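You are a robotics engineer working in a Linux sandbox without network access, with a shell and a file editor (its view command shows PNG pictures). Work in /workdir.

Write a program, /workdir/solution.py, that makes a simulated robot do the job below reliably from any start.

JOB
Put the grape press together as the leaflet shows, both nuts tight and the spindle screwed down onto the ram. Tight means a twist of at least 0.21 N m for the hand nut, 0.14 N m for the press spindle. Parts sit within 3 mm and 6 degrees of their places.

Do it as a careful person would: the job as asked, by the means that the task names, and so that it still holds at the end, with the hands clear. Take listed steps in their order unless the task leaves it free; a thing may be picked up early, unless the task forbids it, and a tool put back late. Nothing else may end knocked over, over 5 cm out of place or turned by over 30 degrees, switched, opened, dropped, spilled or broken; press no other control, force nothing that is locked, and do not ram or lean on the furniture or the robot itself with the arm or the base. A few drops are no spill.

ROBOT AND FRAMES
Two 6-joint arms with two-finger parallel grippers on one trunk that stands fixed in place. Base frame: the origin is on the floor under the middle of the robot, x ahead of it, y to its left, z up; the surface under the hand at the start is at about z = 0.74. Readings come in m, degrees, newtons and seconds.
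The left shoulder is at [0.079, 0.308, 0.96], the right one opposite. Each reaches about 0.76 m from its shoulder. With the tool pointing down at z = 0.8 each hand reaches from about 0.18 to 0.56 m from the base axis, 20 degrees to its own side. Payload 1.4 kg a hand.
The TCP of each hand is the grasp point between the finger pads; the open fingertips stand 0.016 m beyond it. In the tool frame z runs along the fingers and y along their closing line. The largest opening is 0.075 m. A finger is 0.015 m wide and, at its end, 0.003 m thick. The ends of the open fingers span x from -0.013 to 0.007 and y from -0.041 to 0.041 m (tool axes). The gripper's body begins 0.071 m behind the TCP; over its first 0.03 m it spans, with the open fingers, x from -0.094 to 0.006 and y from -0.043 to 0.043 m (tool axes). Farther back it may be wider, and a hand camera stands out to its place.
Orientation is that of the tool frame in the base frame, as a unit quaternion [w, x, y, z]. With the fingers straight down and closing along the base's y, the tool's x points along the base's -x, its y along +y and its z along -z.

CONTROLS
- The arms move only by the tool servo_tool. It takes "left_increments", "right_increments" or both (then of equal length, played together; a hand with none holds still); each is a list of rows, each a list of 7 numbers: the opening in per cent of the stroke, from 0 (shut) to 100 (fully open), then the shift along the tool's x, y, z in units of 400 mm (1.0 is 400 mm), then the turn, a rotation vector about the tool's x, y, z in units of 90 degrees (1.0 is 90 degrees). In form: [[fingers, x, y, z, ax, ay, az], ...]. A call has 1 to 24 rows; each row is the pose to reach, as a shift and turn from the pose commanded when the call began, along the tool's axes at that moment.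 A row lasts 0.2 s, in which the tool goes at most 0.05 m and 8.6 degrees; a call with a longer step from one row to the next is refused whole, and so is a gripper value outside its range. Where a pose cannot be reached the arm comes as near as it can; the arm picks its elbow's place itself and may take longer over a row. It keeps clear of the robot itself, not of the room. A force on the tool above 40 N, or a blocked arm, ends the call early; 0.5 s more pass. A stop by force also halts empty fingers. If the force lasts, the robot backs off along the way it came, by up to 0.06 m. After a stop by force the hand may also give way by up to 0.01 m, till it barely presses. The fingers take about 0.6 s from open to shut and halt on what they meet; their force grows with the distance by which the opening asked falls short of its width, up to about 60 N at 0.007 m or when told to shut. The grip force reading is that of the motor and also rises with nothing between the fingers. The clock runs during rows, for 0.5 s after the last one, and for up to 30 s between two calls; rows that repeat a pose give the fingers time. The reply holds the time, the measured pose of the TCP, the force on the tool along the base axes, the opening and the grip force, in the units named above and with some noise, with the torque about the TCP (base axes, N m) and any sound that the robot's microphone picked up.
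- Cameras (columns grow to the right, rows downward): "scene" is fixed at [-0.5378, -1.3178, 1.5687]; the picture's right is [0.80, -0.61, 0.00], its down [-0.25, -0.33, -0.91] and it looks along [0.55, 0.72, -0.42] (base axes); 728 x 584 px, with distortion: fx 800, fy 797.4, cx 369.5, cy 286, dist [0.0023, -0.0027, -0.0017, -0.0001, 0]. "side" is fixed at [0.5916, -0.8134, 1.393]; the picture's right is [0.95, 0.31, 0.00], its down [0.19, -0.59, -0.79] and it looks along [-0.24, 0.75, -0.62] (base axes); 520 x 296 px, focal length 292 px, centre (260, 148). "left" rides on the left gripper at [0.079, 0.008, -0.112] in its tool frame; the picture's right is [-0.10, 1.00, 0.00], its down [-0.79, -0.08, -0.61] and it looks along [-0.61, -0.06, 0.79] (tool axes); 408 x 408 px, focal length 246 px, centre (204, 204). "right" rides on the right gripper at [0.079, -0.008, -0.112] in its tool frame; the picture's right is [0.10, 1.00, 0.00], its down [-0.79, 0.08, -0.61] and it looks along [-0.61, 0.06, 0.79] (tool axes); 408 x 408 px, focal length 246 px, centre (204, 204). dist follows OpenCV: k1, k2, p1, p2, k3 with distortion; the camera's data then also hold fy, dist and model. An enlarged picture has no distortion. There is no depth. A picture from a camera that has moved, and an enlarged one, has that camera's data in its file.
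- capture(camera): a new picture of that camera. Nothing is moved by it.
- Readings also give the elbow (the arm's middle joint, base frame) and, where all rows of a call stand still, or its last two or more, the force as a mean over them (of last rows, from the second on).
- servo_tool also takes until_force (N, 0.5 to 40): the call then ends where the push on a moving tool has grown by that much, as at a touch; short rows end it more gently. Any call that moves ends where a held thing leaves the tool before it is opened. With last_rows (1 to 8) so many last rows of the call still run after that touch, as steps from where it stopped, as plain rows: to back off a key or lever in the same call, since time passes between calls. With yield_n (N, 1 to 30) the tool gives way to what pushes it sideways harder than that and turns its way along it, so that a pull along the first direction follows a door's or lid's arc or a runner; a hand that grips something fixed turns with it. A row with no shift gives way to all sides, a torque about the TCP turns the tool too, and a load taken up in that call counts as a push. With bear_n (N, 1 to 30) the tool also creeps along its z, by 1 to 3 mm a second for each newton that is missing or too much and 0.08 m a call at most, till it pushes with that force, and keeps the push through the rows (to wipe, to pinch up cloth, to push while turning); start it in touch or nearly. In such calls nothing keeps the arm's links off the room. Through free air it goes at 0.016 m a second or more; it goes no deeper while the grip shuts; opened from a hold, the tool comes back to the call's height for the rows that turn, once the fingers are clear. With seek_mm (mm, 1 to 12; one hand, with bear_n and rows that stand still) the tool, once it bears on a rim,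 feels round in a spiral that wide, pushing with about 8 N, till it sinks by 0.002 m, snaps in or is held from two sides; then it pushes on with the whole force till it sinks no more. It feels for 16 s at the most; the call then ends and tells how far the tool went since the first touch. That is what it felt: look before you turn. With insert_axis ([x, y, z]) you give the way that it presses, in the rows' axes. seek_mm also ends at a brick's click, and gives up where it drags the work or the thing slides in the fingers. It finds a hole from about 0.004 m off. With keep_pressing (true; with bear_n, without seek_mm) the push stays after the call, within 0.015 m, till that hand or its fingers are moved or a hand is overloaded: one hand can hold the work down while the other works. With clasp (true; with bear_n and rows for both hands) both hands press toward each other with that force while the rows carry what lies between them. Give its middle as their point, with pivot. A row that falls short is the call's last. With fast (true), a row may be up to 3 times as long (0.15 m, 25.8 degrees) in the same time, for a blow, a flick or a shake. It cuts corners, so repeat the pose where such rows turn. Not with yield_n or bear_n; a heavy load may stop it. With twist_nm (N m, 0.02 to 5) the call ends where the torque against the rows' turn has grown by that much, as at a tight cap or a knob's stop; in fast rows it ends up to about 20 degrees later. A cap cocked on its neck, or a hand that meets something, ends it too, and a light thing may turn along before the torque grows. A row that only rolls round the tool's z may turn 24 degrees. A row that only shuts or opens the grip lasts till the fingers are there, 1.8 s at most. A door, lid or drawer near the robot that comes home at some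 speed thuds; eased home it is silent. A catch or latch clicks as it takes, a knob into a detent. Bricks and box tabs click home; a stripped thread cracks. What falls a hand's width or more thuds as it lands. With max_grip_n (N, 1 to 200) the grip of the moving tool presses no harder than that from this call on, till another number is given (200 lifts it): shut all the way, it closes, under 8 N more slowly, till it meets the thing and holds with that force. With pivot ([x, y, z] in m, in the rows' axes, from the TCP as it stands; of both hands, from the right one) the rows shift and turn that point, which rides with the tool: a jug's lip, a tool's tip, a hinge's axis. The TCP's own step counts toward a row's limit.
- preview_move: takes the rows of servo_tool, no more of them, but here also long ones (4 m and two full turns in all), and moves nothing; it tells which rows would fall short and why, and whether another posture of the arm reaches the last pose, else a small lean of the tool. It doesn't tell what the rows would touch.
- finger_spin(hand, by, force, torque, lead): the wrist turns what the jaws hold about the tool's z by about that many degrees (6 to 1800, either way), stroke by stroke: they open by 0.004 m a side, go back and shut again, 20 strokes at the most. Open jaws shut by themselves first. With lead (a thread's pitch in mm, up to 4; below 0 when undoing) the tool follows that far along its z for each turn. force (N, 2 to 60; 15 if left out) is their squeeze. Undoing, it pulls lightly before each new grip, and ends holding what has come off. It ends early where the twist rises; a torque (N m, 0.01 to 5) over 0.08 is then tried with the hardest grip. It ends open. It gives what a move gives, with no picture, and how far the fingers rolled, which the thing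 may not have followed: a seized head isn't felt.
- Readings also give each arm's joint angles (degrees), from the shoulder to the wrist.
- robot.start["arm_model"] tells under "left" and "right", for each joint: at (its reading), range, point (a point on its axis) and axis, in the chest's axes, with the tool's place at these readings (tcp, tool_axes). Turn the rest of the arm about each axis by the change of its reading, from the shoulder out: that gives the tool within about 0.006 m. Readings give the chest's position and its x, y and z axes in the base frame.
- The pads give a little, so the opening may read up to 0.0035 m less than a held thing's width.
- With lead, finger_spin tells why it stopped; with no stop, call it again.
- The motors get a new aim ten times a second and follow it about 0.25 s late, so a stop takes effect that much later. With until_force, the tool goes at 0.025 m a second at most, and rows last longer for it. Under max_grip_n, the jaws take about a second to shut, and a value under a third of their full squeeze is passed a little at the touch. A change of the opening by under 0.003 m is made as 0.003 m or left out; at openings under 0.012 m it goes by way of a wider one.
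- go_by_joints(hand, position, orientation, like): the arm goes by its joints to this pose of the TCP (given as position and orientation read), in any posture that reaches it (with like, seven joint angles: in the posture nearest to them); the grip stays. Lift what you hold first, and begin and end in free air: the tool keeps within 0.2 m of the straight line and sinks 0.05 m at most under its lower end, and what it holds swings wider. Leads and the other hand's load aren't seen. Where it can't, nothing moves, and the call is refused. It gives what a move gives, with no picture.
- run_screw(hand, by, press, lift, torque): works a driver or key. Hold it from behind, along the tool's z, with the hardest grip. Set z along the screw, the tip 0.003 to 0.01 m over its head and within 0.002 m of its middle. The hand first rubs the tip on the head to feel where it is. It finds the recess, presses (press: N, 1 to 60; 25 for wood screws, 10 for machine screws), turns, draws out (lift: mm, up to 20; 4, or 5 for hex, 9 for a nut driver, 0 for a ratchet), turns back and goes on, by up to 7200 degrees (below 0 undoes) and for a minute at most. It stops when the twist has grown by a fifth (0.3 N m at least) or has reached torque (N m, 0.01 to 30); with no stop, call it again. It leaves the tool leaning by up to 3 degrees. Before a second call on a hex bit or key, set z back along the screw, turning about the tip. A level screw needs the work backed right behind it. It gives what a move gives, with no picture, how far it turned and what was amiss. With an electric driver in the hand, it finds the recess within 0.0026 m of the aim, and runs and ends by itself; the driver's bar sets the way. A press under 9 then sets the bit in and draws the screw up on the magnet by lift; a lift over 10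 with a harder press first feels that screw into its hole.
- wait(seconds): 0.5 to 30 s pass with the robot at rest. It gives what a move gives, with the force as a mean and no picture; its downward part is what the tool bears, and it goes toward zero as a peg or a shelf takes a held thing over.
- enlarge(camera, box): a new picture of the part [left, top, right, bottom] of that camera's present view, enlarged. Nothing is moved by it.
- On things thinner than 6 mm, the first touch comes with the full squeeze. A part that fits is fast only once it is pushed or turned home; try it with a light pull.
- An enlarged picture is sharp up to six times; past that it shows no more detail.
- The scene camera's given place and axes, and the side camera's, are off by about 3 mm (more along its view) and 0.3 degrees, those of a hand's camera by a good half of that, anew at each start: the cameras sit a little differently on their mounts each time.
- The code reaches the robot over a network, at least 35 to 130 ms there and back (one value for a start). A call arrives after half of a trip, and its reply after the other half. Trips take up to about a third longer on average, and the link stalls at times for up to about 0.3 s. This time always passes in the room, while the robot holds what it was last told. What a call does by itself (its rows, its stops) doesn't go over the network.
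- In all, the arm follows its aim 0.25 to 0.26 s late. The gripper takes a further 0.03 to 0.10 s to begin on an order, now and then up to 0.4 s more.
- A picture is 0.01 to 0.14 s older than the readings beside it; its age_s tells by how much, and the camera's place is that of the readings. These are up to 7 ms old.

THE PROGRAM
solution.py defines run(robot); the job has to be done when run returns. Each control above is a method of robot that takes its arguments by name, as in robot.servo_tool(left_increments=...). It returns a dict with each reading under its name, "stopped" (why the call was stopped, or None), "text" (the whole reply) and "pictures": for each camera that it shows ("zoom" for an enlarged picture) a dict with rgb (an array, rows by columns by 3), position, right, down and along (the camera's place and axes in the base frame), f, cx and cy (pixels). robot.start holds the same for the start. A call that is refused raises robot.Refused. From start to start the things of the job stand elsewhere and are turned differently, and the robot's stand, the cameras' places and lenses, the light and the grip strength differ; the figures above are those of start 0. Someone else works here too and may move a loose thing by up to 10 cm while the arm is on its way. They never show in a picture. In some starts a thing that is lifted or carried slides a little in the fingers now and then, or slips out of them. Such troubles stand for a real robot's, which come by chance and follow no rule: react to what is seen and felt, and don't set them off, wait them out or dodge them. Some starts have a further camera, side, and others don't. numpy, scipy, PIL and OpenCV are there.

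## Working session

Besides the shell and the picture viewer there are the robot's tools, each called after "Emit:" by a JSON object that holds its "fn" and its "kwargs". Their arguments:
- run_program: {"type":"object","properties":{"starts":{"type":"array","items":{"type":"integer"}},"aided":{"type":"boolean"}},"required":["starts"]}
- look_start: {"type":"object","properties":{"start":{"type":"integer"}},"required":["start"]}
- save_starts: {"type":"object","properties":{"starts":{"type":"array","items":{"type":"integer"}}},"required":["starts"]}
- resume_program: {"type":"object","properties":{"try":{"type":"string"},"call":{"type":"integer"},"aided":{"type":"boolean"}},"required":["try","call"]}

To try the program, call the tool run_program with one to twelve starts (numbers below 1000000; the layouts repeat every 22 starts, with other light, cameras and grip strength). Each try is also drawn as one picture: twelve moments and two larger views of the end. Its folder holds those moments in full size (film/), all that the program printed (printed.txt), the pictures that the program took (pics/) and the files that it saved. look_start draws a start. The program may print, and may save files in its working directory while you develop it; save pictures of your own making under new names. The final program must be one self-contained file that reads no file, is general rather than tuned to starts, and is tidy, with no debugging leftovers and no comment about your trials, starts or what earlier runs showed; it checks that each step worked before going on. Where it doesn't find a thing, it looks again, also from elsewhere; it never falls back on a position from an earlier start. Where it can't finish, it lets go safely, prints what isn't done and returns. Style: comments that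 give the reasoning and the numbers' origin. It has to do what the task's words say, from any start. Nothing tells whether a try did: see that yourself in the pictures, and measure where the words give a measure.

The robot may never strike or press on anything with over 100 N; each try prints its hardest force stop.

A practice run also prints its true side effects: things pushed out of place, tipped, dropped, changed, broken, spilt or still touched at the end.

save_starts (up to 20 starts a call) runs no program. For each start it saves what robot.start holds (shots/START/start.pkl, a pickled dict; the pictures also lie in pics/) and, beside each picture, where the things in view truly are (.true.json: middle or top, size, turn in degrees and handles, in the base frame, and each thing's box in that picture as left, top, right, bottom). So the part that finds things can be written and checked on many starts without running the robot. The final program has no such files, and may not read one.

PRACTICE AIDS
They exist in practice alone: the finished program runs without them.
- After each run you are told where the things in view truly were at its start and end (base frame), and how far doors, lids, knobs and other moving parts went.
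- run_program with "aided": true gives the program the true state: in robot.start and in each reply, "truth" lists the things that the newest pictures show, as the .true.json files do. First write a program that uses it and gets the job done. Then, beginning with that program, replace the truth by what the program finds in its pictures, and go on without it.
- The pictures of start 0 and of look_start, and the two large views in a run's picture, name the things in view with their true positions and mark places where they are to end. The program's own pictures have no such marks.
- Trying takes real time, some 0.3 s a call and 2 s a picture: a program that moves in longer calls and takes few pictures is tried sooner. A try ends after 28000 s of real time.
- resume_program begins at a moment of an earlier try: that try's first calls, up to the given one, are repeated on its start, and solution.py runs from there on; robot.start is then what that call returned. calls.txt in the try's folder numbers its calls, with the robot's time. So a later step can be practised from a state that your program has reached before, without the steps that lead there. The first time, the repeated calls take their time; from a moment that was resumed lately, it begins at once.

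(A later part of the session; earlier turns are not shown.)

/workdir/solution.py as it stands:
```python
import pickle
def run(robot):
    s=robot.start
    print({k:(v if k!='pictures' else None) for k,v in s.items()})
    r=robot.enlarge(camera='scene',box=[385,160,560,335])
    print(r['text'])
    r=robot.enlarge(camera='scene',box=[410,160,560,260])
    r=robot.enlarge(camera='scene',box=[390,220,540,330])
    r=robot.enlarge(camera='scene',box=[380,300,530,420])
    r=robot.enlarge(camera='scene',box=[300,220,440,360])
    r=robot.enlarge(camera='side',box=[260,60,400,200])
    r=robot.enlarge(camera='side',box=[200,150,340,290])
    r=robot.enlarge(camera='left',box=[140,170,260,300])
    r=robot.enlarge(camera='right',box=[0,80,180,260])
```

```bash
cd /workdir; mkdir -p mine; cat > /tmp/b.py <<'E'
import cv2,numpy as np
ims=[cv2.imread(f'shots/{s}/pics/000_scene.png') for s in range(12)]
print([i.shape for i in ims])
ims=[cv2.resize(i,(546,438)) for i in ims]
cv2.imwrite('mine/m_scene.png',np.vstack([np.hstack(ims[i*3:i*3+3]) for i in range(4)]))
E
python3 /tmp/b.py
```

```text
[(584, 728, 3), (584, 728, 3), (584, 728, 3), (584, 728, 3), (584, 728, 3), (584, 728, 3), (584, 728, 3), (584, 728, 3), (584, 728, 3), (584, 728, 3), (584, 728, 3), (584, 728, 3)]
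```

View /workdir/mine/m_scene.png

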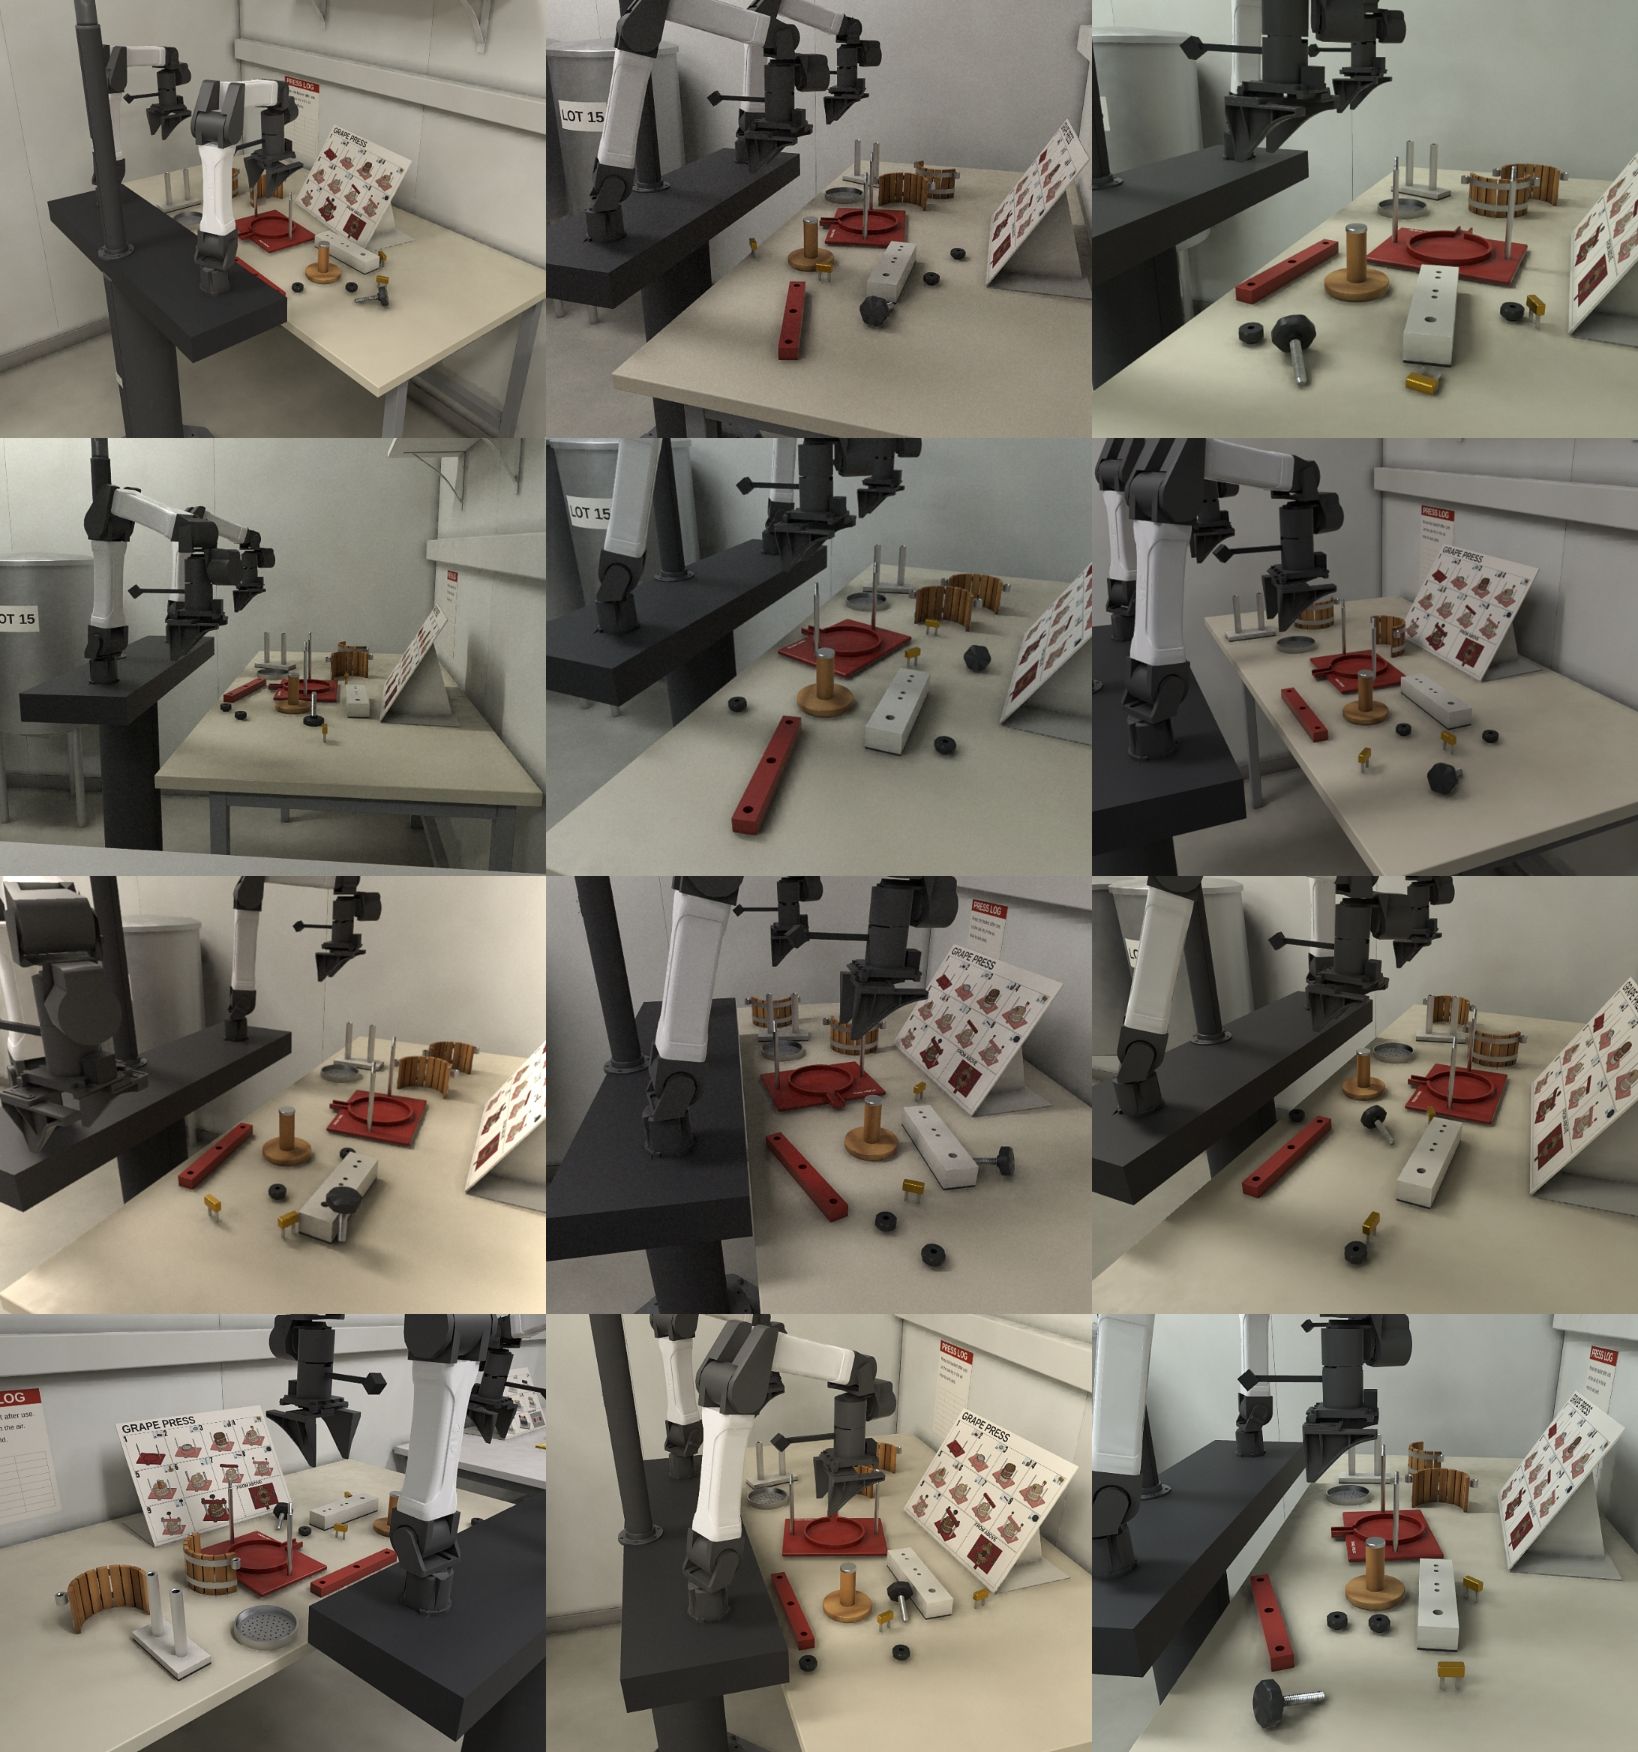

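```bash
cd /workdir; cat > /tmp/a.py <<'E'
import json,glob,pickle,sys
ab={'basket half':'B','brass staple':'St','crossbar':'X','hand nut':'N','press pan':'PAN','press parts holder':'H','press ram':'R','press spindle':'Sp','spacer holder':'SH','spacer tube':'T','strainer dish':'D'}
for s in map(int,sys.argv[1:]):
    T={}
    fs=sorted(glob.glob(f'shots/{s}/pics/*.true.json'))
    for f in fs:
        for t in json.load(open(f))['things']:
            T[(t['name'],tuple(t['centre']))]=t
    st=pickle.load(open(f'shots/{s}/start.pkl','rb'))
    print('==',s,'side' if len(fs)==4 else 'NOSIDE', st['pictures']['scene']['position'],st['pictures']['scene']['f'], ' '.join(f"{ab.get(t['name'],t['name'])}({t['centre'][0]:.2f},{t['centre'][1]:.2f},{t['yaw']:.0f}"+(f",t{t['tilt']}" if t['tilt'] else '')+(f",z{t['centre'][2]}" if t['name'] in('press spindle',) else '')+")" for k,t in sorted(T.items())))
E
python3 /tmp/a.py $(seq 7 19)
```

```text
== 7 side [ 0.1686 -0.9104  1.2375] 655.1 B(0.27,0.53,-91) B(0.46,0.28,-112) St(0.41,-0.34,150) St(0.54,-0.02,38) X(0.25,-0.25,-71) N(0.35,-0.39,44) N(0.40,-0.46,103) PAN(0.34,0.06,9) H(0.49,-0.22,-90) R(0.39,-0.18,106) Sp(0.56,-0.28,-130,t73,z0.757) SH(0.29,0.41,-97) T(0.26,0.42,-97) T(0.32,0.41,-97) D(0.27,0.29,-171)
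== 8 side [ 0.6441 -0.7737  1.2188] 629.3 B(0.34,0.65,84) B(0.50,0.39,-99) St(0.46,0.01,-66) St(0.46,-0.32,85) X(0.26,-0.18,-92) N(0.20,-0.07,-13) N(0.46,-0.36,92) PAN(0.46,0.18,-90) H(0.49,-0.12,-90) R(0.27,0.11,124) Sp(0.38,-0.06,33,t73,z0.757) SH(0.35,0.51,-77) T(0.31,0.50,-77) T(0.38,0.52,-77) D(0.26,0.34,-80)
== 9 side [-0.2566  0.8518  1.2378] 652.4 B(0.49,0.41,91) B(0.50,0.60,-12) St(0.46,0.04,18) St(0.60,-0.14,-27) X(0.31,0.15,-90) N(0.29,-0.28,141) N(0.53,0.09,-2) PAN(0.49,0.25,0) H(0.55,-0.07,-90) R(0.41,-0.10,50) Sp(0.62,0.09,129,t73,z0.757) SH(0.34,0.57,-88) T(0.31,0.56,-88) T(0.38,0.57,-88) D(0.28,0.41,74)
== 10 side [ 0.0218 -1.1306  1.4406] 800.0 B(0.49,0.30,98) B(0.62,0.46,93) St(0.38,-0.28,-160) St(0.59,-0.26,14) X(0.22,-0.18,91) N(0.21,-0.35,160) N(0.38,-0.36,-125) PAN(0.39,0.10,165) H(0.49,-0.17,-90) R(0.33,-0.20,11) Sp(0.43,-0.24,-86,t73,z0.757) SH(0.31,0.47,-76) T(0.28,0.46,-76) T(0.35,0.48,-76) D(0.28,0.34,-86)
== 11 side [ 0.4648 -0.8857  1.174 ] 697.3 B(0.46,0.55,-156) B(0.51,0.31,81) St(0.51,-0.35,6) St(0.55,-0.13,-43) X(0.25,-0.23,-66) N(0.35,-0.23,-10) N(0.41,-0.23,93) PAN(0.39,0.11,-79) H(0.49,-0.17,-90) R(0.40,-0.13,-10) Sp(0.33,-0.41,38,t73,z0.757) SH(0.31,0.49,-86) T(0.28,0.49,-86) T(0.35,0.50,-86) D(0.28,0.34,153)
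== 12 side [ 0.4475 -1.1895  1.1566] 800.0 B(0.43,0.33,73) B(0.47,0.50,-17) St(0.28,-0.20,179) St(0.31,-0.23,18) X(0.20,-0.19,98) N(0.21,0.12,71) N(0.37,-0.17,158) press leaflet(0.67,0.20,-86) PAN(0.41,0.13,8) H(0.45,-0.12,-90) R(0.37,-0.34,178) Sp(0.55,-0.11,112,t73,z0.757) SH(0.24,0.56,-70) T(0.21,0.55,-70) T(0.27,0.57,-70) D(0.23,0.38,-171)
== 13 side [-0.0116 -0.9351  1.1085] 606.9 B(0.53,0.27,81) B(0.56,0.40,-110) St(0.25,-0.09,149) St(0.60,-0.14,-42) X(0.28,-0.34,-96) N(0.33,-0.15,-137) N(0.36,-0.47,-141) PAN(0.44,0.02,-172) H(0.55,-0.27,-90) R(0.38,-0.29,1) Sp(0.71,-0.39,-32,t73,z0.757) SH(0.32,0.39,-115) T(0.28,0.40,-115) T(0.35,0.37,-115) D(0.32,0.23,69)
== 14 side [ 0.3301 -1.0746  1.1115] 656.7 B(0.64,0.15,-177) B(0.66,0.36,-102) St(0.29,-0.24,161) St(0.46,-0.47,-134) X(0.36,-0.38,-92) N(0.65,-0.53,92) N(0.68,-0.34,-8) PAN(0.43,-0.10,-1) H(0.59,-0.32,-90) R(0.45,-0.30,-175) Sp(0.67,-0.06,-16,t73,z0.757) SH(0.40,0.29,-114) T(0.37,0.31,-114) T(0.43,0.28,-114) D(0.37,0.15,110)
== 15 side [ 0.855  -0.5392  1.1138] 619.5 B(0.17,0.81,0) B(0.26,0.64,-77) St(0.49,0.11,-39) St(0.56,0.11,-87) X(0.36,0.11,-69) N(0.55,0.42,-125) N(0.57,0.05,-38) press leaflet(0.53,0.68,-41) PAN(0.26,0.35,-140) H(0.54,0.30,-45) R(0.45,0.22,138) Sp(0.40,0.53,96,t73,z0.757) T(-0.08,0.57,-21) T(-0.05,0.63,-21) D(0.09,0.50,132)
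== 16 side [ 0.0999 -0.8892  1.0735] 643.0 B(0.46,0.45,-146) B(0.47,0.24,81) St(0.23,-0.33,14) St(0.34,-0.44,25) X(0.22,-0.12,100) N(0.40,-0.35,-108) N(0.61,-0.13,146) PAN(0.47,0.05,-11) H(0.49,-0.22,-90) R(0.37,-0.16,100) Sp(0.32,-0.34,42,t73,z0.757) SH(0.27,0.43,-101) T(0.24,0.44,-101) T(0.30,0.42,-101) D(0.27,0.29,-103)
== 17 side [ 0.6934 -0.8085  1.247 ] 660.6 B(0.46,0.46,90) B(0.48,0.37,98) St(0.20,-0.11,93) St(0.59,-0.03,44) X(0.37,-0.33,85) N(0.45,-0.31,160) N(0.71,-0.15,69) PAN(0.37,0.15,-86) H(0.49,-0.12,-90) R(0.35,-0.11,-86) Sp(0.25,-0.09,46,t73,z0.757) SH(0.40,0.56,-106) T(0.36,0.57,-106) T(0.43,0.55,-106) D(0.28,0.42,107)
== 18 side [ 0.0581 -0.9433  1.1864] 678.4 B(0.46,0.36,97) B(0.48,0.26,91) St(0.22,-0.17,144) St(0.59,-0.32,147) X(0.24,-0.38,-94) N(0.34,-0.36,63) N(0.36,-0.27,60) PAN(0.41,0.06,-160) H(0.49,-0.22,-90) R(0.36,-0.17,163) Sp(0.42,-0.48,31,t73,z0.757) SH(0.42,0.49,-96) T(0.38,0.49,-96) T(0.45,0.48,-96) D(0.28,0.30,-177)
== 19 side [-8.0000e-04 -1.3127e+00  1.3326e+00] 800.0 B(0.51,0.19,88) B(0.66,0.34,171) St(0.31,-0.12,139) St(0.56,-0.42,0) X(0.34,-0.46,-77) N(0.46,-0.39,-150) N(0.55,-0.46,-58) PAN(0.48,-0.02,-92) H(0.55,-0.29,-89) R(0.32,-0.23,-146) Sp(0.50,-0.30,-2,t73,z0.756) SH(0.37,0.41,-105) T(0.33,0.42,-105) T(0.40,0.40,-105) D(0.32,0.23,-119)
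```

Emit:
{"fn": "save_starts", "kwargs": {"starts": [22,23,24,25,26,27,28,29,30,31,32,33,34,35,36,37,38,39,40,41]}}

```text
shots/22: start.pkl, pics/000_scene.true.json, pics/000_right.true.json, pics/000_left.true.json, pics/000_side.true.json
shots/23: start.pkl, pics/000_scene.true.json, pics/000_right.true.json, pics/000_left.true.json, pics/000_side.true.json
shots/24: start.pkl, pics/000_scene.true.json, pics/000_right.true.json, pics/000_left.true.json, pics/000_side.true.json
shots/25: start.pkl, pics/000_scene.true.json, pics/000_right.true.json, pics/000_left.true.json, pics/000_side.true.json
shots/26: start.pkl, pics/000_scene.true.json, pics/000_right.true.json, pics/000_left.true.json, pics/000_side.true.json
shots/27: start.pkl, pics/000_scene.true.json, pics/000_right.true.json, pics/000_left.true.json, pics/000_side.true.json
shots/28: start.pkl, pics/000_scene.true.json, pics/000_right.true.json, pics/000_left.true.json, pics/000_side.true.json
shots/29: start.pkl, pics/000_scene.true.json, pics/000_right.true.json, pics/000_left.true.json, pics/000_side.true.json
shots/30: start.pkl, pics/000_scene.true.json, pics/000_right.true.json, pics/000_left.true.json, pics/000_side.true.json
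shots/31: start.pkl, pics/000_scene.true.json, pics/000_right.true.json, pics/000_left.true.json, pics/000_side.true.json
shots/32: start.pkl, pics/000_scene.true.json, pics/000_right.true.json, pics/000_left.true.json, pics/000_side.true.json
shots/33: start.pkl, pics/000_scene.true.json, pics/000_right.true.json, pics/000_left.true.json, pics/000_side.true.json
shots/34: start.pkl, pics/000_scene.true.json, pics/000_right.true.json, pics/000_left.true.json, pics/000_side.true.json
shots/35: start.pkl, pics/000_scene.true.json, pics/000_right.true.json, pics/000_left.true.json, pics/000_side.true.json
shots/36: start.pkl, pics/000_scene.true.json, pics/000_right.true.json, pics/000_left.true.json, pics/000_side.true.json
shots/37: start.pkl, pics/000_scene.true.json, pics/000_right.true.json, pics/000_left.true.json, pics/000_side.true.json
shots/38: start.pkl, pics/000_scene.true.json, pics/000_right.true.json, pics/000_left.true.json, pics/000_side.true.json
shots/39: start.pkl, pics/000_scene.true.json, pics/000_right.true.json, pics/000_left.true.json, pics/000_side.true.json
shots/40: start.pkl, pics/000_scene.true.json, pics/000_right.true.json, pics/000_left.true.json, pics/000_side.true.json
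shots/41: start.pkl, pics/000_scene.true.json, pics/000_right.true.json, pics/000_left.true.json, pics/000_side.true.json
```

```bash
cd /workdir; python3 /tmp/a.py 0 22 2 24 3 25 15 37; cat > /tmp/b.py <<'E'
import cv2,numpy as np
L=[12,13,14,15,16,17,18,19,37]
ims=[cv2.imread(f'shots/{s}/pics/000_scene.png') for s in L]
ims=[cv2.resize(i,(546,438)) for i in ims]
cv2.imwrite('mine/m_scene.png',np.vstack([np.hstack(ims[i*3:i*3+3]) for i in range(3)]))
E
python3 /tmp/b.py; python3 - <<'E'
import pickle
for s in list(range(20))+list(range(22,42)):
    st=pickle.load(open(f'/workdir/shots/{s}/start.pkl','rb'))
    p=st['pictures']
    print(s,[(k,p[k]['rgb'].shape[:2],p[k]['f']) for k in p if k!='right'],p['side']['position'] if 'side' in p else None)
E
```

```text
== 0 side [-0.5378 -1.3178  1.5687] 800.0 B(0.53,0.38,-82) B(0.61,0.27,91) St(0.50,-0.41,-59) St(0.59,-0.32,69) X(0.26,-0.17,88) N(0.32,-0.28,-118) N(0.43,-0.36,-130) PAN(0.47,0.04,-95) H(0.55,-0.22,-90) R(0.42,-0.26,-30) Sp(0.43,-0.44,75,t73,z0.757) SH(0.34,0.41,-91) T(0.31,0.41,-91) T(0.38,0.40,-91) D(0.31,0.26,113)
== 22 side [ 0.2303 -0.9544  1.0696] 800.0 B(0.53,0.38,-82) B(0.61,0.27,91) St(0.50,-0.41,-59) St(0.59,-0.32,69) X(0.26,-0.17,88) N(0.32,-0.28,-118) N(0.43,-0.36,-130) PAN(0.47,0.04,-95) H(0.55,-0.22,-90) R(0.42,-0.26,-30) Sp(0.43,-0.44,75,t73,z0.757) SH(0.34,0.41,-91) T(0.31,0.41,-91) T(0.38,0.40,-91) D(0.31,0.26,113)
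== 2 side [ 0.697  -0.7469  1.0906] 738.3 B(0.61,0.45,-78) B(0.66,0.58,94) St(0.60,-0.23,170,t90) St(0.70,-0.06,-62) X(0.33,0.00,-100) N(0.37,-0.21,53) N(0.67,-0.04,150) PAN(0.55,0.17,174) H(0.58,-0.09,-82) R(0.44,-0.02,-171) Sp(0.45,-0.24,-140,t73,z0.757) SH(0.40,0.57,-111) T(0.37,0.58,-111) T(0.44,0.56,-111) D(0.40,0.40,86)
== 24 side [ 0.4468 -0.7311  1.2918] 659.3 B(0.61,0.45,-78) B(0.66,0.58,94) St(0.60,-0.23,170,t90) St(0.70,-0.06,-62) X(0.33,0.00,-100) N(0.37,-0.21,53) N(0.67,-0.04,150) PAN(0.55,0.17,174) H(0.58,-0.09,-82) R(0.44,-0.02,-171) Sp(0.45,-0.24,-140,t73,z0.757) SH(0.40,0.57,-111) T(0.37,0.58,-111) T(0.44,0.56,-111) D(0.40,0.40,86)
== 3 side [ 0.6275 -1.6317  1.18  ] 800.0 B(0.63,0.35,114) B(0.64,0.53,-143) St(0.58,-0.33,93) St(0.63,0.23,-98) X(0.33,0.10,74) N(0.31,-0.10,-55) N(0.36,-0.17,170) PAN(0.50,0.13,-90) R(0.49,-0.07,-92) Sp(0.55,-0.20,35,t180,z0.781) SH(0.38,0.48,-113) T(0.34,0.50,-113) T(0.41,0.47,-113) D(0.39,0.33,-80)
== 25 side [ 0.6125 -0.8513  1.215 ] 745.1 B(0.63,0.35,114) B(0.64,0.53,-143) St(0.58,-0.33,93) St(0.63,0.23,-98) X(0.33,0.10,74) N(0.31,-0.10,-55) N(0.36,-0.17,170) PAN(0.50,0.13,-90) R(0.49,-0.07,-92) Sp(0.55,-0.20,35,t180,z0.781) SH(0.38,0.48,-113) T(0.34,0.50,-113) T(0.41,0.47,-113) D(0.39,0.33,-80)
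== 15 side [ 0.855  -0.5392  1.1138] 619.5 B(0.17,0.81,0) B(0.26,0.64,-77) St(0.49,0.11,-39) St(0.56,0.11,-87) X(0.36,0.11,-69) N(0.55,0.42,-125) N(0.57,0.05,-38) press leaflet(0.53,0.68,-41) PAN(0.26,0.35,-140) H(0.54,0.30,-45) R(0.45,0.22,138) Sp(0.40,0.53,96,t73,z0.757) T(-0.08,0.57,-21) T(-0.05,0.63,-21) D(0.09,0.50,132)
== 37 side [ 0.8511 -0.4892  1.3038] 609.1 B(0.17,0.81,0) B(0.26,0.64,-77) St(0.49,0.11,-39) St(0.56,0.11,-87) X(0.36,0.11,-69) N(0.55,0.42,-125) N(0.57,0.05,-38) press leaflet(0.53,0.68,-41) PAN(0.26,0.35,-140) R(0.45,0.22,138) Sp(0.40,0.53,96,t73,z0.757) SH(-0.07,0.60,-21) T(-0.08,0.57,-21) T(-0.05,0.63,-21) D(0.09,0.50,132)
0 [('scene', (584, 728), 800.0), ('left', (408, 408), 246.2), ('side', (296, 520), 291.7)] [ 0.5916 -0.8134  1.393 ]
1 [('scene', (584, 728), 800.0), ('left', (408, 408), 246.2), ('side', (296, 520), 406.6)] [-0.2491 -0.571   1.9353]
2 [('scene', (584, 728), 738.3), ('left', (408, 408), 246.2), ('side', (296, 520), 285.6)] [0.2379 0.7377 1.6838]
3 [('scene', (584, 728), 800.0), ('left', (408, 408), 246.2), ('side', (296, 520), 264.9)] [ 0.0333 -0.3898  1.7207]
4 [('scene', (584, 728), 686.8), ('left', (408, 408), 246.2), ('side', (296, 520), 406.6)] [-0.0038  0.6844  1.9678]
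5 [('scene', (584, 728), 800.0), ('left', (408, 408), 246.2), ('side', (296, 520), 252.7)] [ 0.2962 -0.5173  1.7119]
6 [('scene', (584, 728), 642.6), ('left', (408, 408), 246.2), ('side', (296, 520), 406.6)] [-0.4235 -1.5626  2.2373]
7 [('scene', (584, 728), 655.1), ('left', (408, 408), 246.2), ('side', (296, 520), 251.8)] [ 0.6622 -0.5172  1.6893]
8 [('scene', (584, 728), 629.3), ('left', (408, 408), 246.2), ('side', (296, 520), 406.6)] [-0.0843 -0.6975  1.9217]
9 [('scene', (584, 728), 652.4), ('left', (408, 408), 246.2), ('side', (296, 520), 314.2)] [ 0.6551 -0.6354  1.4458]
10 [('scene', (584, 728), 800.0), ('left', (408, 408), 246.2), ('side', (296, 520), 322.7)] [0.7538 0.8073 1.3992]
11 [('scene', (584, 728), 697.3), ('left', (408, 408), 246.2), ('side', (296, 520), 254.6)] [ 0.1246 -0.1821  1.8853]
12 [('scene', (584, 728), 800.0), ('left', (408, 408), 246.2), ('side', (296, 520), 377.0)] [-0.2606  0.7576  1.3999]
13 [('scene', (584, 728), 606.9), ('left', (408, 408), 246.2), ('side', (296, 520), 260.5)] [ 0.7466 -0.7054  1.5939]
14 [('scene', (584, 728), 656.7), ('left', (408, 408), 246.2), ('side', (296, 520), 272.7)] [ 0.3001 -0.653   1.7632]
15 [('scene', (584, 728), 619.5), ('left', (408, 408), 246.2), ('side', (296, 520), 406.6)] [-0.8285  0.3226  1.8635]
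16 [('scene', (584, 728), 643.0), ('left', (408, 408), 246.2), ('side', (296, 520), 273.8)] [0.1352 0.5741 1.7138]
17 [('scene', (584, 728), 660.6), ('left', (408, 408), 246.2), ('side', (296, 520), 282.8)] [ 0.1243 -0.197   1.8618]
18 [('scene', (584, 728), 678.4), ('left', (408, 408), 246.2), ('side', (296, 520), 406.6)] [ 0.7258 -1.4635  1.8151]
19 [('scene', (584, 728), 800.0), ('left', (408, 408), 246.2), ('side', (296, 520), 351.0)] [-0.0399 -0.8085  1.9887]
22 [('scene', (584, 728), 800.0), ('left', (408, 408), 246.2), ('side', (296, 520), 406.6)] [-0.3369 -0.8407  2.2403]
23 [('scene', (584, 728), 617.1), ('left', (408, 408), 246.2), ('side', (296, 520), 340.6)] [ 0.4253 -0.8125  1.9143]
24 [('scene', (584, 728), 659.3), ('left', (408, 408), 246.2), ('side', (296, 520), 401.0)] [0.0248 0.8542 1.9775]
25 [('scene', (584, 728), 745.1), ('left', (408, 408), 246.2), ('side', (296, 520), 246.7)] [ 0.1641 -0.5356  1.671 ]
26 [('scene', (584, 728), 800.0), ('left', (408, 408), 246.2), ('side', (296, 520), 380.7)] [ 0.7638 -0.9907  1.7967]
27 [('scene', (584, 728), 746.2), ('left', (408, 408), 246.2), ('side', (296, 520), 247.8)] [ 0.3252 -0.5491  1.7195]
28 [('scene', (584, 728), 800.0), ('left', (408, 408), 246.2), ('side', (296, 520), 328.9)] [ 0.1293 -0.4651  1.7361]
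29 [('scene', (584, 728), 699.8), ('left', (408, 408), 246.2), ('side', (296, 520), 406.6)] [-0.414  -1.2248  1.9145]
30 [('scene', (584, 728), 800.0), ('left', (408, 408), 246.2), ('side', (296, 520), 264.6)] [ 0.2416 -0.4894  1.7174]
31 [('scene', (584, 728), 717.9), ('left', (408, 408), 246.2), ('side', (296, 520), 256.8)] [ 0.1911 -0.4751  1.6615]
32 [('scene', (584, 728), 800.0), ('left', (408, 408), 246.2), ('side', (296, 520), 406.6)] [-0.5276 -1.6972  2.0005]
33 [('scene', (584, 728), 771.5), ('left', (408, 408), 246.2), ('side', (296, 520), 406.6)] [0.0571 0.1143 1.9071]
34 [('scene', (584, 728), 601.8), ('left', (408, 408), 246.2), ('side', (296, 520), 265.1)] [0.4821 0.7717 1.5964]
35 [('scene', (584, 728), 532.6), ('left', (408, 408), 246.2), ('side', (296, 520), 287.2)] [ 0.7732 -0.8296  1.4169]
36 [('scene', (584, 728), 633.9), ('left', (408, 408), 246.2), ('side', (296, 520), 293.0)] [0.7843 0.5971 1.6089]
37 [('scene', (584, 728), 609.1), ('left', (408, 408), 246.2), ('side', (296, 520), 405.3)] [-0.6292  0.4565  1.5499]
38 [('scene', (584, 728), 800.0), ('left', (408, 408), 246.2), ('side', (296, 520), 285.7)] [0.6743 0.7226 1.5127]
39 [('scene', (584, 728), 800.0), ('left', (408, 408), 246.2), ('side', (296, 520), 376.6)] [0.1248 0.8437 1.5086]
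40 [('scene', (584, 728), 595.7), ('left', (408, 408), 246.2), ('side', (296, 520), 311.9)] [ 0.1176 -0.0415  1.9079]
41 [('scene', (584, 728), 645.7), ('left', (408, 408), 246.2), ('side', (296, 520), 253.9)] [ 0.1948 -0.7097  1.6873]
```

View /workdir/mine/m_scene.png

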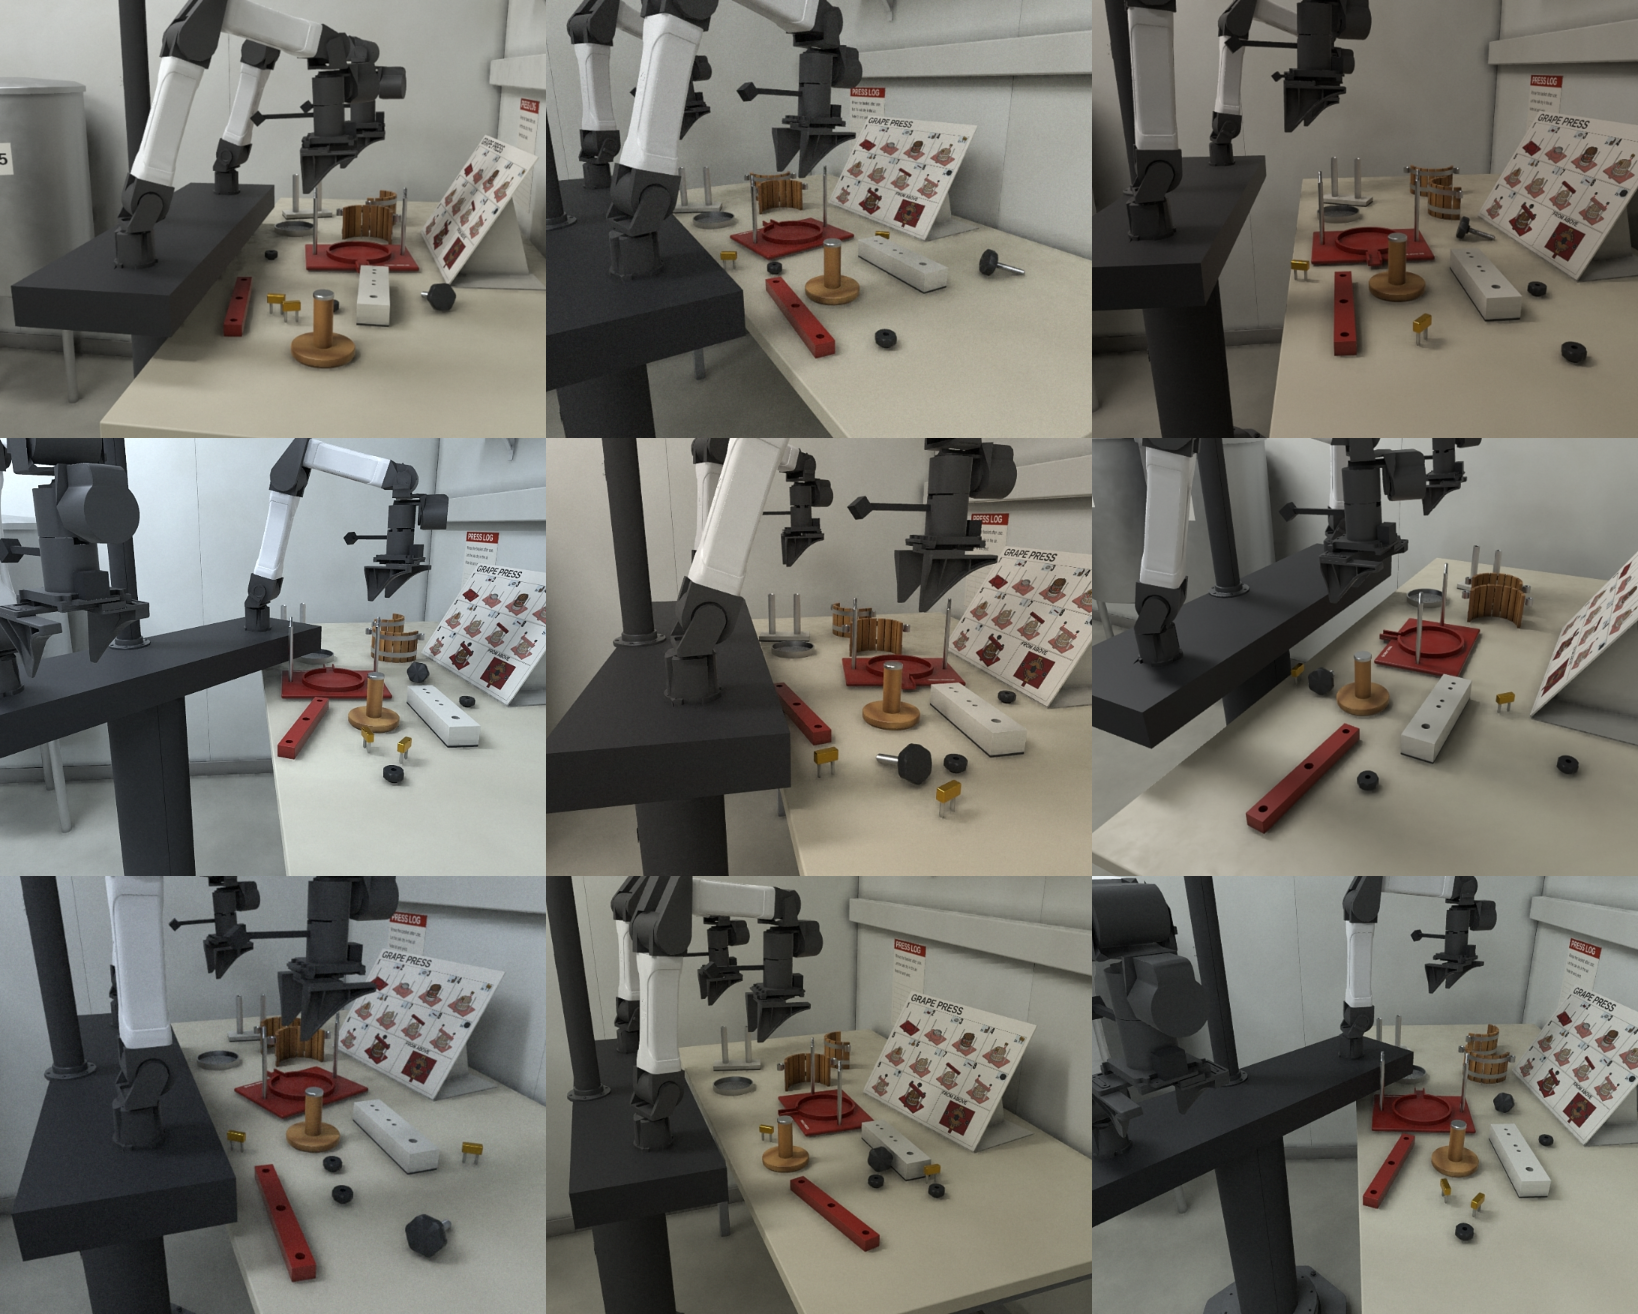

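```bash
cd /workdir; python3 - <<'E'
import pickle,numpy as np
np.set_printoptions(precision=4,suppress=True,linewidth=150)
from scipy.spatial.transform import Rotation as Rot
for s in (0,1,3,15):
  st=pickle.load(open(f'shots/{s}/start.pkl','rb'))
  for h in('left','right'):
    m=st['arm_model'][h]
    P=np.array(m['point']);A=np.array(m['axis']);q=np.radians(m['at'])
    # undo to zero config
    T=np.eye(4);T[:3,:3]=np.array(m['tool_axes']).T;T[:3,3]=m['tcp']
    pts=P.copy();ax=A.copy()
    for j in range(7):
        if j==2: continue
        R=Rot.from_rotvec(-q[j]*ax[j]/np.linalg.norm(ax[j])).as_matrix()
        c=pts[j].copy()
        for k in range(j+1,7):
            pts[k]=c+R@(pts[k]-c);ax[k]=R@ax[k]
        T[:3,3]=c+R@(T[:3,3]-c);T[:3,:3]=R@T[:3,:3]
    if s==0:
        print(h);print(np.hstack([pts,ax]));print(T)
    else: print(pts[[0,1,3,4,5,6]].ravel(),T[:3,3])
E
pip list 2>/dev/null | head -40; which gcc g++ cc
```

```text
left
[[ 0.06    0.3    -0.0409  0.      0.     -1.    ]
 [ 0.08    0.3    -0.     -0.      1.      0.    ]
 [ 0.08    0.3    -0.      0.      0.      0.    ]
 [ 0.08    0.2999  0.264  -0.      1.     -0.    ]
 [ 0.02    0.2999  0.509  -0.      1.     -0.    ]
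 [-0.0196  0.3     0.583  -1.     -0.     -0.    ]
 [ 0.02    0.2647  0.583  -0.0001  1.      0.    ]]
[[ 1.      0.0001  0.0001  0.064 ]
 [ 0.0001 -0.     -1.      0.1337]
 [-0.0001  1.     -0.      0.5831]
 [ 0.      0.      0.      1.    ]]
right
[[ 0.06   -0.3    -0.0409  0.      0.      1.    ]
 [ 0.08   -0.3     0.      0.0001  1.      0.    ]
 [ 0.08   -0.3     0.      0.      0.      0.    ]
 [ 0.08   -0.3     0.2641  0.0001  1.     -0.    ]
 [ 0.0201 -0.3     0.509   0.0001  1.     -0.    ]
 [-0.0195 -0.3     0.583   1.     -0.0001 -0.0001]
 [ 0.02   -0.2647  0.583   0.      1.     -0.0001]]
[[ 1.     -0.0002  0.      0.0641]
 [-0.0001 -0.0001  1.     -0.1337]
 [-0.0002 -1.     -0.0001  0.583 ]
 [ 0.      0.      0.      1.    ]]
[ 0.06    0.3    -0.0409  0.08    0.3     0.      0.08    0.3     0.264   0.0199  0.3     0.509  -0.0196  0.3     0.583   0.02    0.2647  0.583 ] [0.0639 0.1337 0.583 ]
[ 0.06   -0.3    -0.0409  0.08   -0.3     0.      0.08   -0.3     0.2641  0.0201 -0.3     0.509  -0.0195 -0.3     0.583   0.02   -0.2647  0.583 ] [ 0.0641 -0.1337  0.583 ]
[ 0.06    0.3    -0.0409  0.08    0.3     0.      0.08    0.2999  0.264   0.02    0.3     0.509  -0.0196  0.3     0.5829  0.02    0.2647  0.5829] [0.064  0.1337 0.5829]
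[ 0.06   -0.3    -0.0409  0.08   -0.3     0.      0.08   -0.2999  0.264   0.02   -0.2999  0.5089 -0.0195 -0.3     0.5829  0.02   -0.2646  0.5829] [ 0.0641 -0.1337  0.5829]
[ 0.06    0.3    -0.0409  0.08    0.3     0.      0.08    0.3     0.264   0.02    0.3     0.509  -0.0195  0.3     0.583   0.02    0.2647  0.5831] [0.064  0.1337 0.583 ]
[ 0.06   -0.3    -0.0409  0.08   -0.3     0.      0.08   -0.3     0.264   0.0201 -0.3     0.509  -0.0194 -0.3     0.583   0.0201 -0.2648  0.5829] [ 0.0641 -0.1337  0.5829]which: no gcc in (/usr/local/sbin:/usr/local/bin:/usr/sbin:/usr/bin:/sbin:/bin)
which: no g++ in (/usr/local/sbin:/usr/local/bin:/usr/sbin:/usr/bin:/sbin:/bin)
which: no cc in (/usr/local/sbin:/usr/local/bin:/usr/sbin:/usr/bin:/sbin:/bin)
```

```bash
mkdir -p /workdir/exp; cd /workdir; cat > exp/base.py <<'E'
import pickle, math, time
import numpy as np
from scipy.spatial.transform import Rotation as Rot
np.set_printoptions(precision=4,suppress=True,linewidth=170)
SGN={'left':-1,'right':1}
BASE={'left':np.array([.06,.3,.96]),'right':np.array([.06,-.3,.96])}
def Rx(a): c,s=math.cos(a),math.sin(a); return np.array([[1,0,0],[0,c,-s],[0,s,c]])
def Ry(a): c,s=math.cos(a),math.sin(a); return np.array([[c,0,s],[0,1,0],[-s,0,c]])
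def Rz(a): c,s=math.cos(a),math.sin(a); return np.array([[c,-s,0],[s,c,0],[0,0,1]])
def pose(R=None,p=(0,0,0)):
    T=np.eye(4); T[:3,3]=p
    if R is not None: T[:3,:3]=R
    return T
inv=np.linalg.inv
def tool(p,yaw=0,tilt=0,roll=0):
    # yaw: heading of the tool's -x; tilt: fingers swung toward the heading
    return pose(Rz(math.radians(yaw))@Ry(math.pi-math.radians(tilt))@Rz(math.radians(roll)),p)
def read(r,h):
    w,x,y,z=r[h+'_orientation']
    return pose(Rot.from_quat([x,y,z,w]).as_matrix(),r[h+'_position'])
def canon(h,ang):
    a=np.radians(ang); s=SGN[h]
    return np.array([s*a[0],a[1],a[3],a[4],s*(a[5]-math.pi/2),s*a[6]])
def fk(h,q):
    R=Rz(q[0]); p=BASE[h]+R@[.02,0,0]
    p=p+R@Ry(q[1])@[0,0,.264]
    p=p+R@Ry(q[1]+q[2])@[-.06,0,.245]
    R=R@Ry(q[1]+q[2]+q[3]); p=p+R@[0,0,.074]
    R=R@Rx(q[4])@Rz(q[5])
    return pose(R,p+R@[.044,0,.1663])
def ik(h,T):
    R=T[:3,:3]; W=T[:3,3]-R@[.044,0,.1663]-BASE[h]
    a=math.atan2(W[1],W[0]); L=Rz(-a)@R
    b=-math.asin(np.clip(L[1,2],-1,1)); pit=math.atan2(L[0,2],L[2,2])%(2*math.pi)
    M=(Ry(pit)@Rx(b)).T@L; r=math.atan2(M[1,0],M[0,0])
    x=math.hypot(W[0],W[1])-.02-.074*math.sin(pit); z=W[2]-.074*math.cos(pit)
    l1,l2=.264,math.hypot(.06,.245); c=(x*x+z*z-l1*l1-l2*l2)/(2*l1*l2)
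    if abs(c)>1: return None
    e=math.acos(c); q2=math.atan2(x,z)-math.atan2(l2*math.sin(e),l1+l2*math.cos(e)); q3=e+math.atan2(.06,.245)
    return np.array([a,q2,q3,pit-q2-q3,b,r])
class Bot:
    def __init__(s,robot):
        s.r=robot; s.last=robot.start; s.log=[]; s.grip={'left':100,'right':100}
        s.cmd={h:read(s.last,h) for h in SGN}
    def note(s,r,**k):
        if 'left_position' in r: s.last=r
        s.log.append(dict(r,**k)); return r
    def T(s,h): return read(s.last,h)
    def rows(s,h,D,step=.04,ang=8.,hold=0):
        rv=Rot.from_matrix(D[:3,:3]).as_rotvec()
        n=max(1,math.ceil(np.linalg.norm(D[:3,3])/step),math.ceil(np.degrees(np.linalg.norm(rv))/ang))
        n=min(n,24)
        R=[[s.grip[h],*(D[:3,3]*(i+1)/n/.4),*(rv*(i+1)/n/(math.pi/2))] for i in range(n)]
        R=[[float(v) for v in r] for r in R]
        return R+[R[-1]]*hold
    def command(s,h,C,step=.04,ang=8.,hold=0,**k):
        D=inv(s.cmd[h])@C
        r=s.r.servo_tool(**{h+'_increments':s.rows(h,D,step,ang,hold)},**k)
        s.cmd[h]=C.copy()
        s.note(r,cmd=C.copy(),hand=h)
        if r['stopped']: print('STOP',r['stopped'])
        return r
    def err(s,h,T):
        M=s.T(h); return (M[:3,3]-T[:3,3])*1000, np.degrees(Rot.from_matrix(M[:3,:3]@T[:3,:3].T).as_rotvec())
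    def fingers(s,h,g,**k):
        s.grip[h]=g
        return s.note(s.r.servo_tool(**{h+'_increments':[[g,0,0,0,0,0,0]]},**k))
    def cap(s,cam,**k): return s.note(s.r.capture(camera=cam),**k)
    def zoom(s,cam,box,**k): return s.note(s.r.enlarge(camera=cam,box=[int(b) for b in box]),cam=cam,box=box,**k)
    def save(s,name='log.pkl'): pickle.dump([s.r.start]+s.log,open(name,'wb'))
def project(pic,P):
    d=np.asarray(P)-np.asarray(pic['position']); z=d@pic['along']
    return np.array([pic['cx']+pic['f']*(d@pic['right'])/z,pic['cy']+pic['f']*(d@pic['down'])/z]).T
E
cat > exp/e1.py <<'E'
def run(robot):
    b=Bot(robot)
    for h in SGN:
        q=canon(h,robot.start[h+'_joint angles']); print(h,np.degrees(q),np.degrees(ik(h,b.T(h))),fk(h,q)[:3,3])
    def look(h,p,yaw=0,tilt=0,zs=()):
        T=tool(p,yaw,tilt); q=ik(h,T)
        t=time.time(); r=b.command(h,T); print(h,p,yaw,tilt,np.degrees(q),*b.err(h,T),r[h+'_ft_force'],list(r['pictures']),r['time_s'])
        b.cap(h)
        for z in zs: b.zoom(h,z)
    Z=[104,104,304,304]
    look('left',[.45,.33,.95],0,0)
    look('left',[.50,.33,.90],0,10,[Z,[104,54,304,254]])
    look('left',[.36,.27,.84],0,-10,[[54,0,354,300]])
    look('left',[.36,.27,.98],0,0)
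    look('left',[.45,.06,.98],-30,0,[Z])
    look('left',[.48,.10,.96],-30,15,[Z])
    look('left',[.36,.40,1.0],0,0)
    look('right',[.50,-.16,.98],0,40,[Z])
    look('right',[.46,-.38,.86],0,0,[Z])
    look('right',[.49,-.40,.82],0,0,[Z])
    look('right',[.3,-.18,.90],0,0)
    print(b.last['text'])
    b.save()
E
cat exp/base.py exp/e1.py > solution.py
```

```text
(no output)
```

Emit:
{"fn": "run_program", "kwargs": {"starts": [0]}}

```text
start 0: the program crashed; ended at 8 s after 12 calls; force stops 0; side effects: none; picture: runs/004_start0/film.png
truly, at the start (base frame, m): press pan middle [0.465, 0.045, 0.825], turned -95.0 degrees; strainer dish middle [0.306, 0.262, 0.748], turned 113.0 degrees; basket half middle [0.606, 0.268, 0.782], turned 91.0 degrees; basket half middle [0.525, 0.382, 0.782], turned -82.0 degrees; brass staple middle [0.595, -0.315, 0.759], turned 69.0 degrees; spacer tube middle [0.31, 0.405, 0.812], turned -91.0 degrees; brass staple middle [0.5, -0.406, 0.759], turned -59.0 degrees; spacer tube middle [0.38, 0.404, 0.812], turned -91.0 degrees; press ram middle [0.425, -0.258, 0.79], turned -30.0 degrees; crossbar middle [0.26, -0.173, 0.751], turned 88.0 degrees; hand nut middle [0.432, -0.363, 0.749], turned -130.0 degrees; hand nut middle [0.32, -0.278, 0.749], turned -118.0 degrees; press spindle middle [0.426, -0.438, 0.757], turned 75.0 degrees; spacer holder middle [0.345, 0.405, 0.765], turned -91.0 degrees; press parts holder middle [0.545, -0.22, 0.76], turned -90.0 degrees
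truly, at the end (base frame, m): press pan middle [0.465, 0.045, 0.825], turned -95.0 degrees; strainer dish middle [0.306, 0.262, 0.748], turned 113.0 degrees; basket half middle [0.606, 0.268, 0.782], turned 91.0 degrees; basket half middle [0.525, 0.382, 0.782], turned -82.0 degrees; brass staple middle [0.595, -0.315, 0.759], turned 69.0 degrees; spacer tube middle [0.31, 0.405, 0.812], turned -91.0 degrees; brass staple middle [0.5, -0.406, 0.759], turned -59.0 degrees; spacer tube middle [0.38, 0.404, 0.812], turned -91.0 degrees; press ram middle [0.425, -0.258, 0.79], turned -30.0 degrees; crossbar middle [0.26, -0.173, 0.751], turned 88.0 degrees; hand nut middle [0.432, -0.363, 0.749], turned -130.0 degrees; hand nut middle [0.32, -0.278, 0.749], turned -118.0 degrees; press spindle middle [0.426, -0.438, 0.757], turned 75.0 degrees; spacer holder middle [0.345, 0.405, 0.765], turned -91.0 degrees; press parts holder middle [0.545, -0.22, 0.76], turned -90.0 degrees; press leaflet middle [0.732, -0.046, 0.873], turned -101.0 degrees
left [22.4  6.5 90.8 82.5 -0.6 22.3] [22.3918  6.4702 90.8321 82.4794 -0.5298 22.3929] [0.294  0.4164 1.0104]
right [25.8  6.8 91.9 81.2 -0.4 25.6] [25.7959  6.7501 91.9981 81.2061 -0.3595 25.5669] [ 0.2882 -0.1673  1.0042]
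left [0.45, 0.33, 0.95] 0 0 [ 3.9542 38.3704 60.0857 81.5439  0.      3.9542] [0.  5.4 4.5] [ 0.2292 -0.4584  0.2292] [-2.5, -0.1, -0.4] [] 1.6
left [0.5, 0.33, 0.9] 0 10 [ 3.7768 40.3551 67.2441 62.4221  0.6554  3.7196] [3.8 5.2 7. ] [ 0.551  -1.0219  0.2784] [-0.4, -0.6, -0.1] [] 2.7
left [0.36, 0.27, 0.84] 0 -10 [-4.6081 32.3419 98.2954 59.331   0.7993 -4.5384] [ 0.   2.9 -2.8] [0.2383 0.4407 0.0942] [2.2, 1.1, -0.2] [] 4.6
left [0.36, 0.27, 0.98] 0 0 [-4.9841 16.0869 86.166  77.7471 -0.     -4.9841] [-4.   0.  -6.5] [-0.3438  0.9167 -0.    ] [-0.3, 0.7, -0.7] [] 6.2
AttributeError: 'NoneType' object has no attribute 'degrees'

The above exception was the direct cause of the following exception:

Traceback (most recent call last):
  File "solution.py", line 88, in run
    look('left',[.45,.06,.98],-30,0,[Z])
    ~~~~^^^^^^^^^^^^^^^^^^^^^^^^^^^^^^^^
  File "solution.py", line 80, in look
    t=time.time(); r=b.command(h,T); print(h,p,yaw,tilt,np.degrees(q),*b.err(h,T),r[h+'_ft_force'],list(r['pictures']),r['time_s'])
                                                        ~~~~~~~~~~^^^
TypeError: loop of ufunc does not support argument 0 of type NoneType which has no callable degrees method
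```

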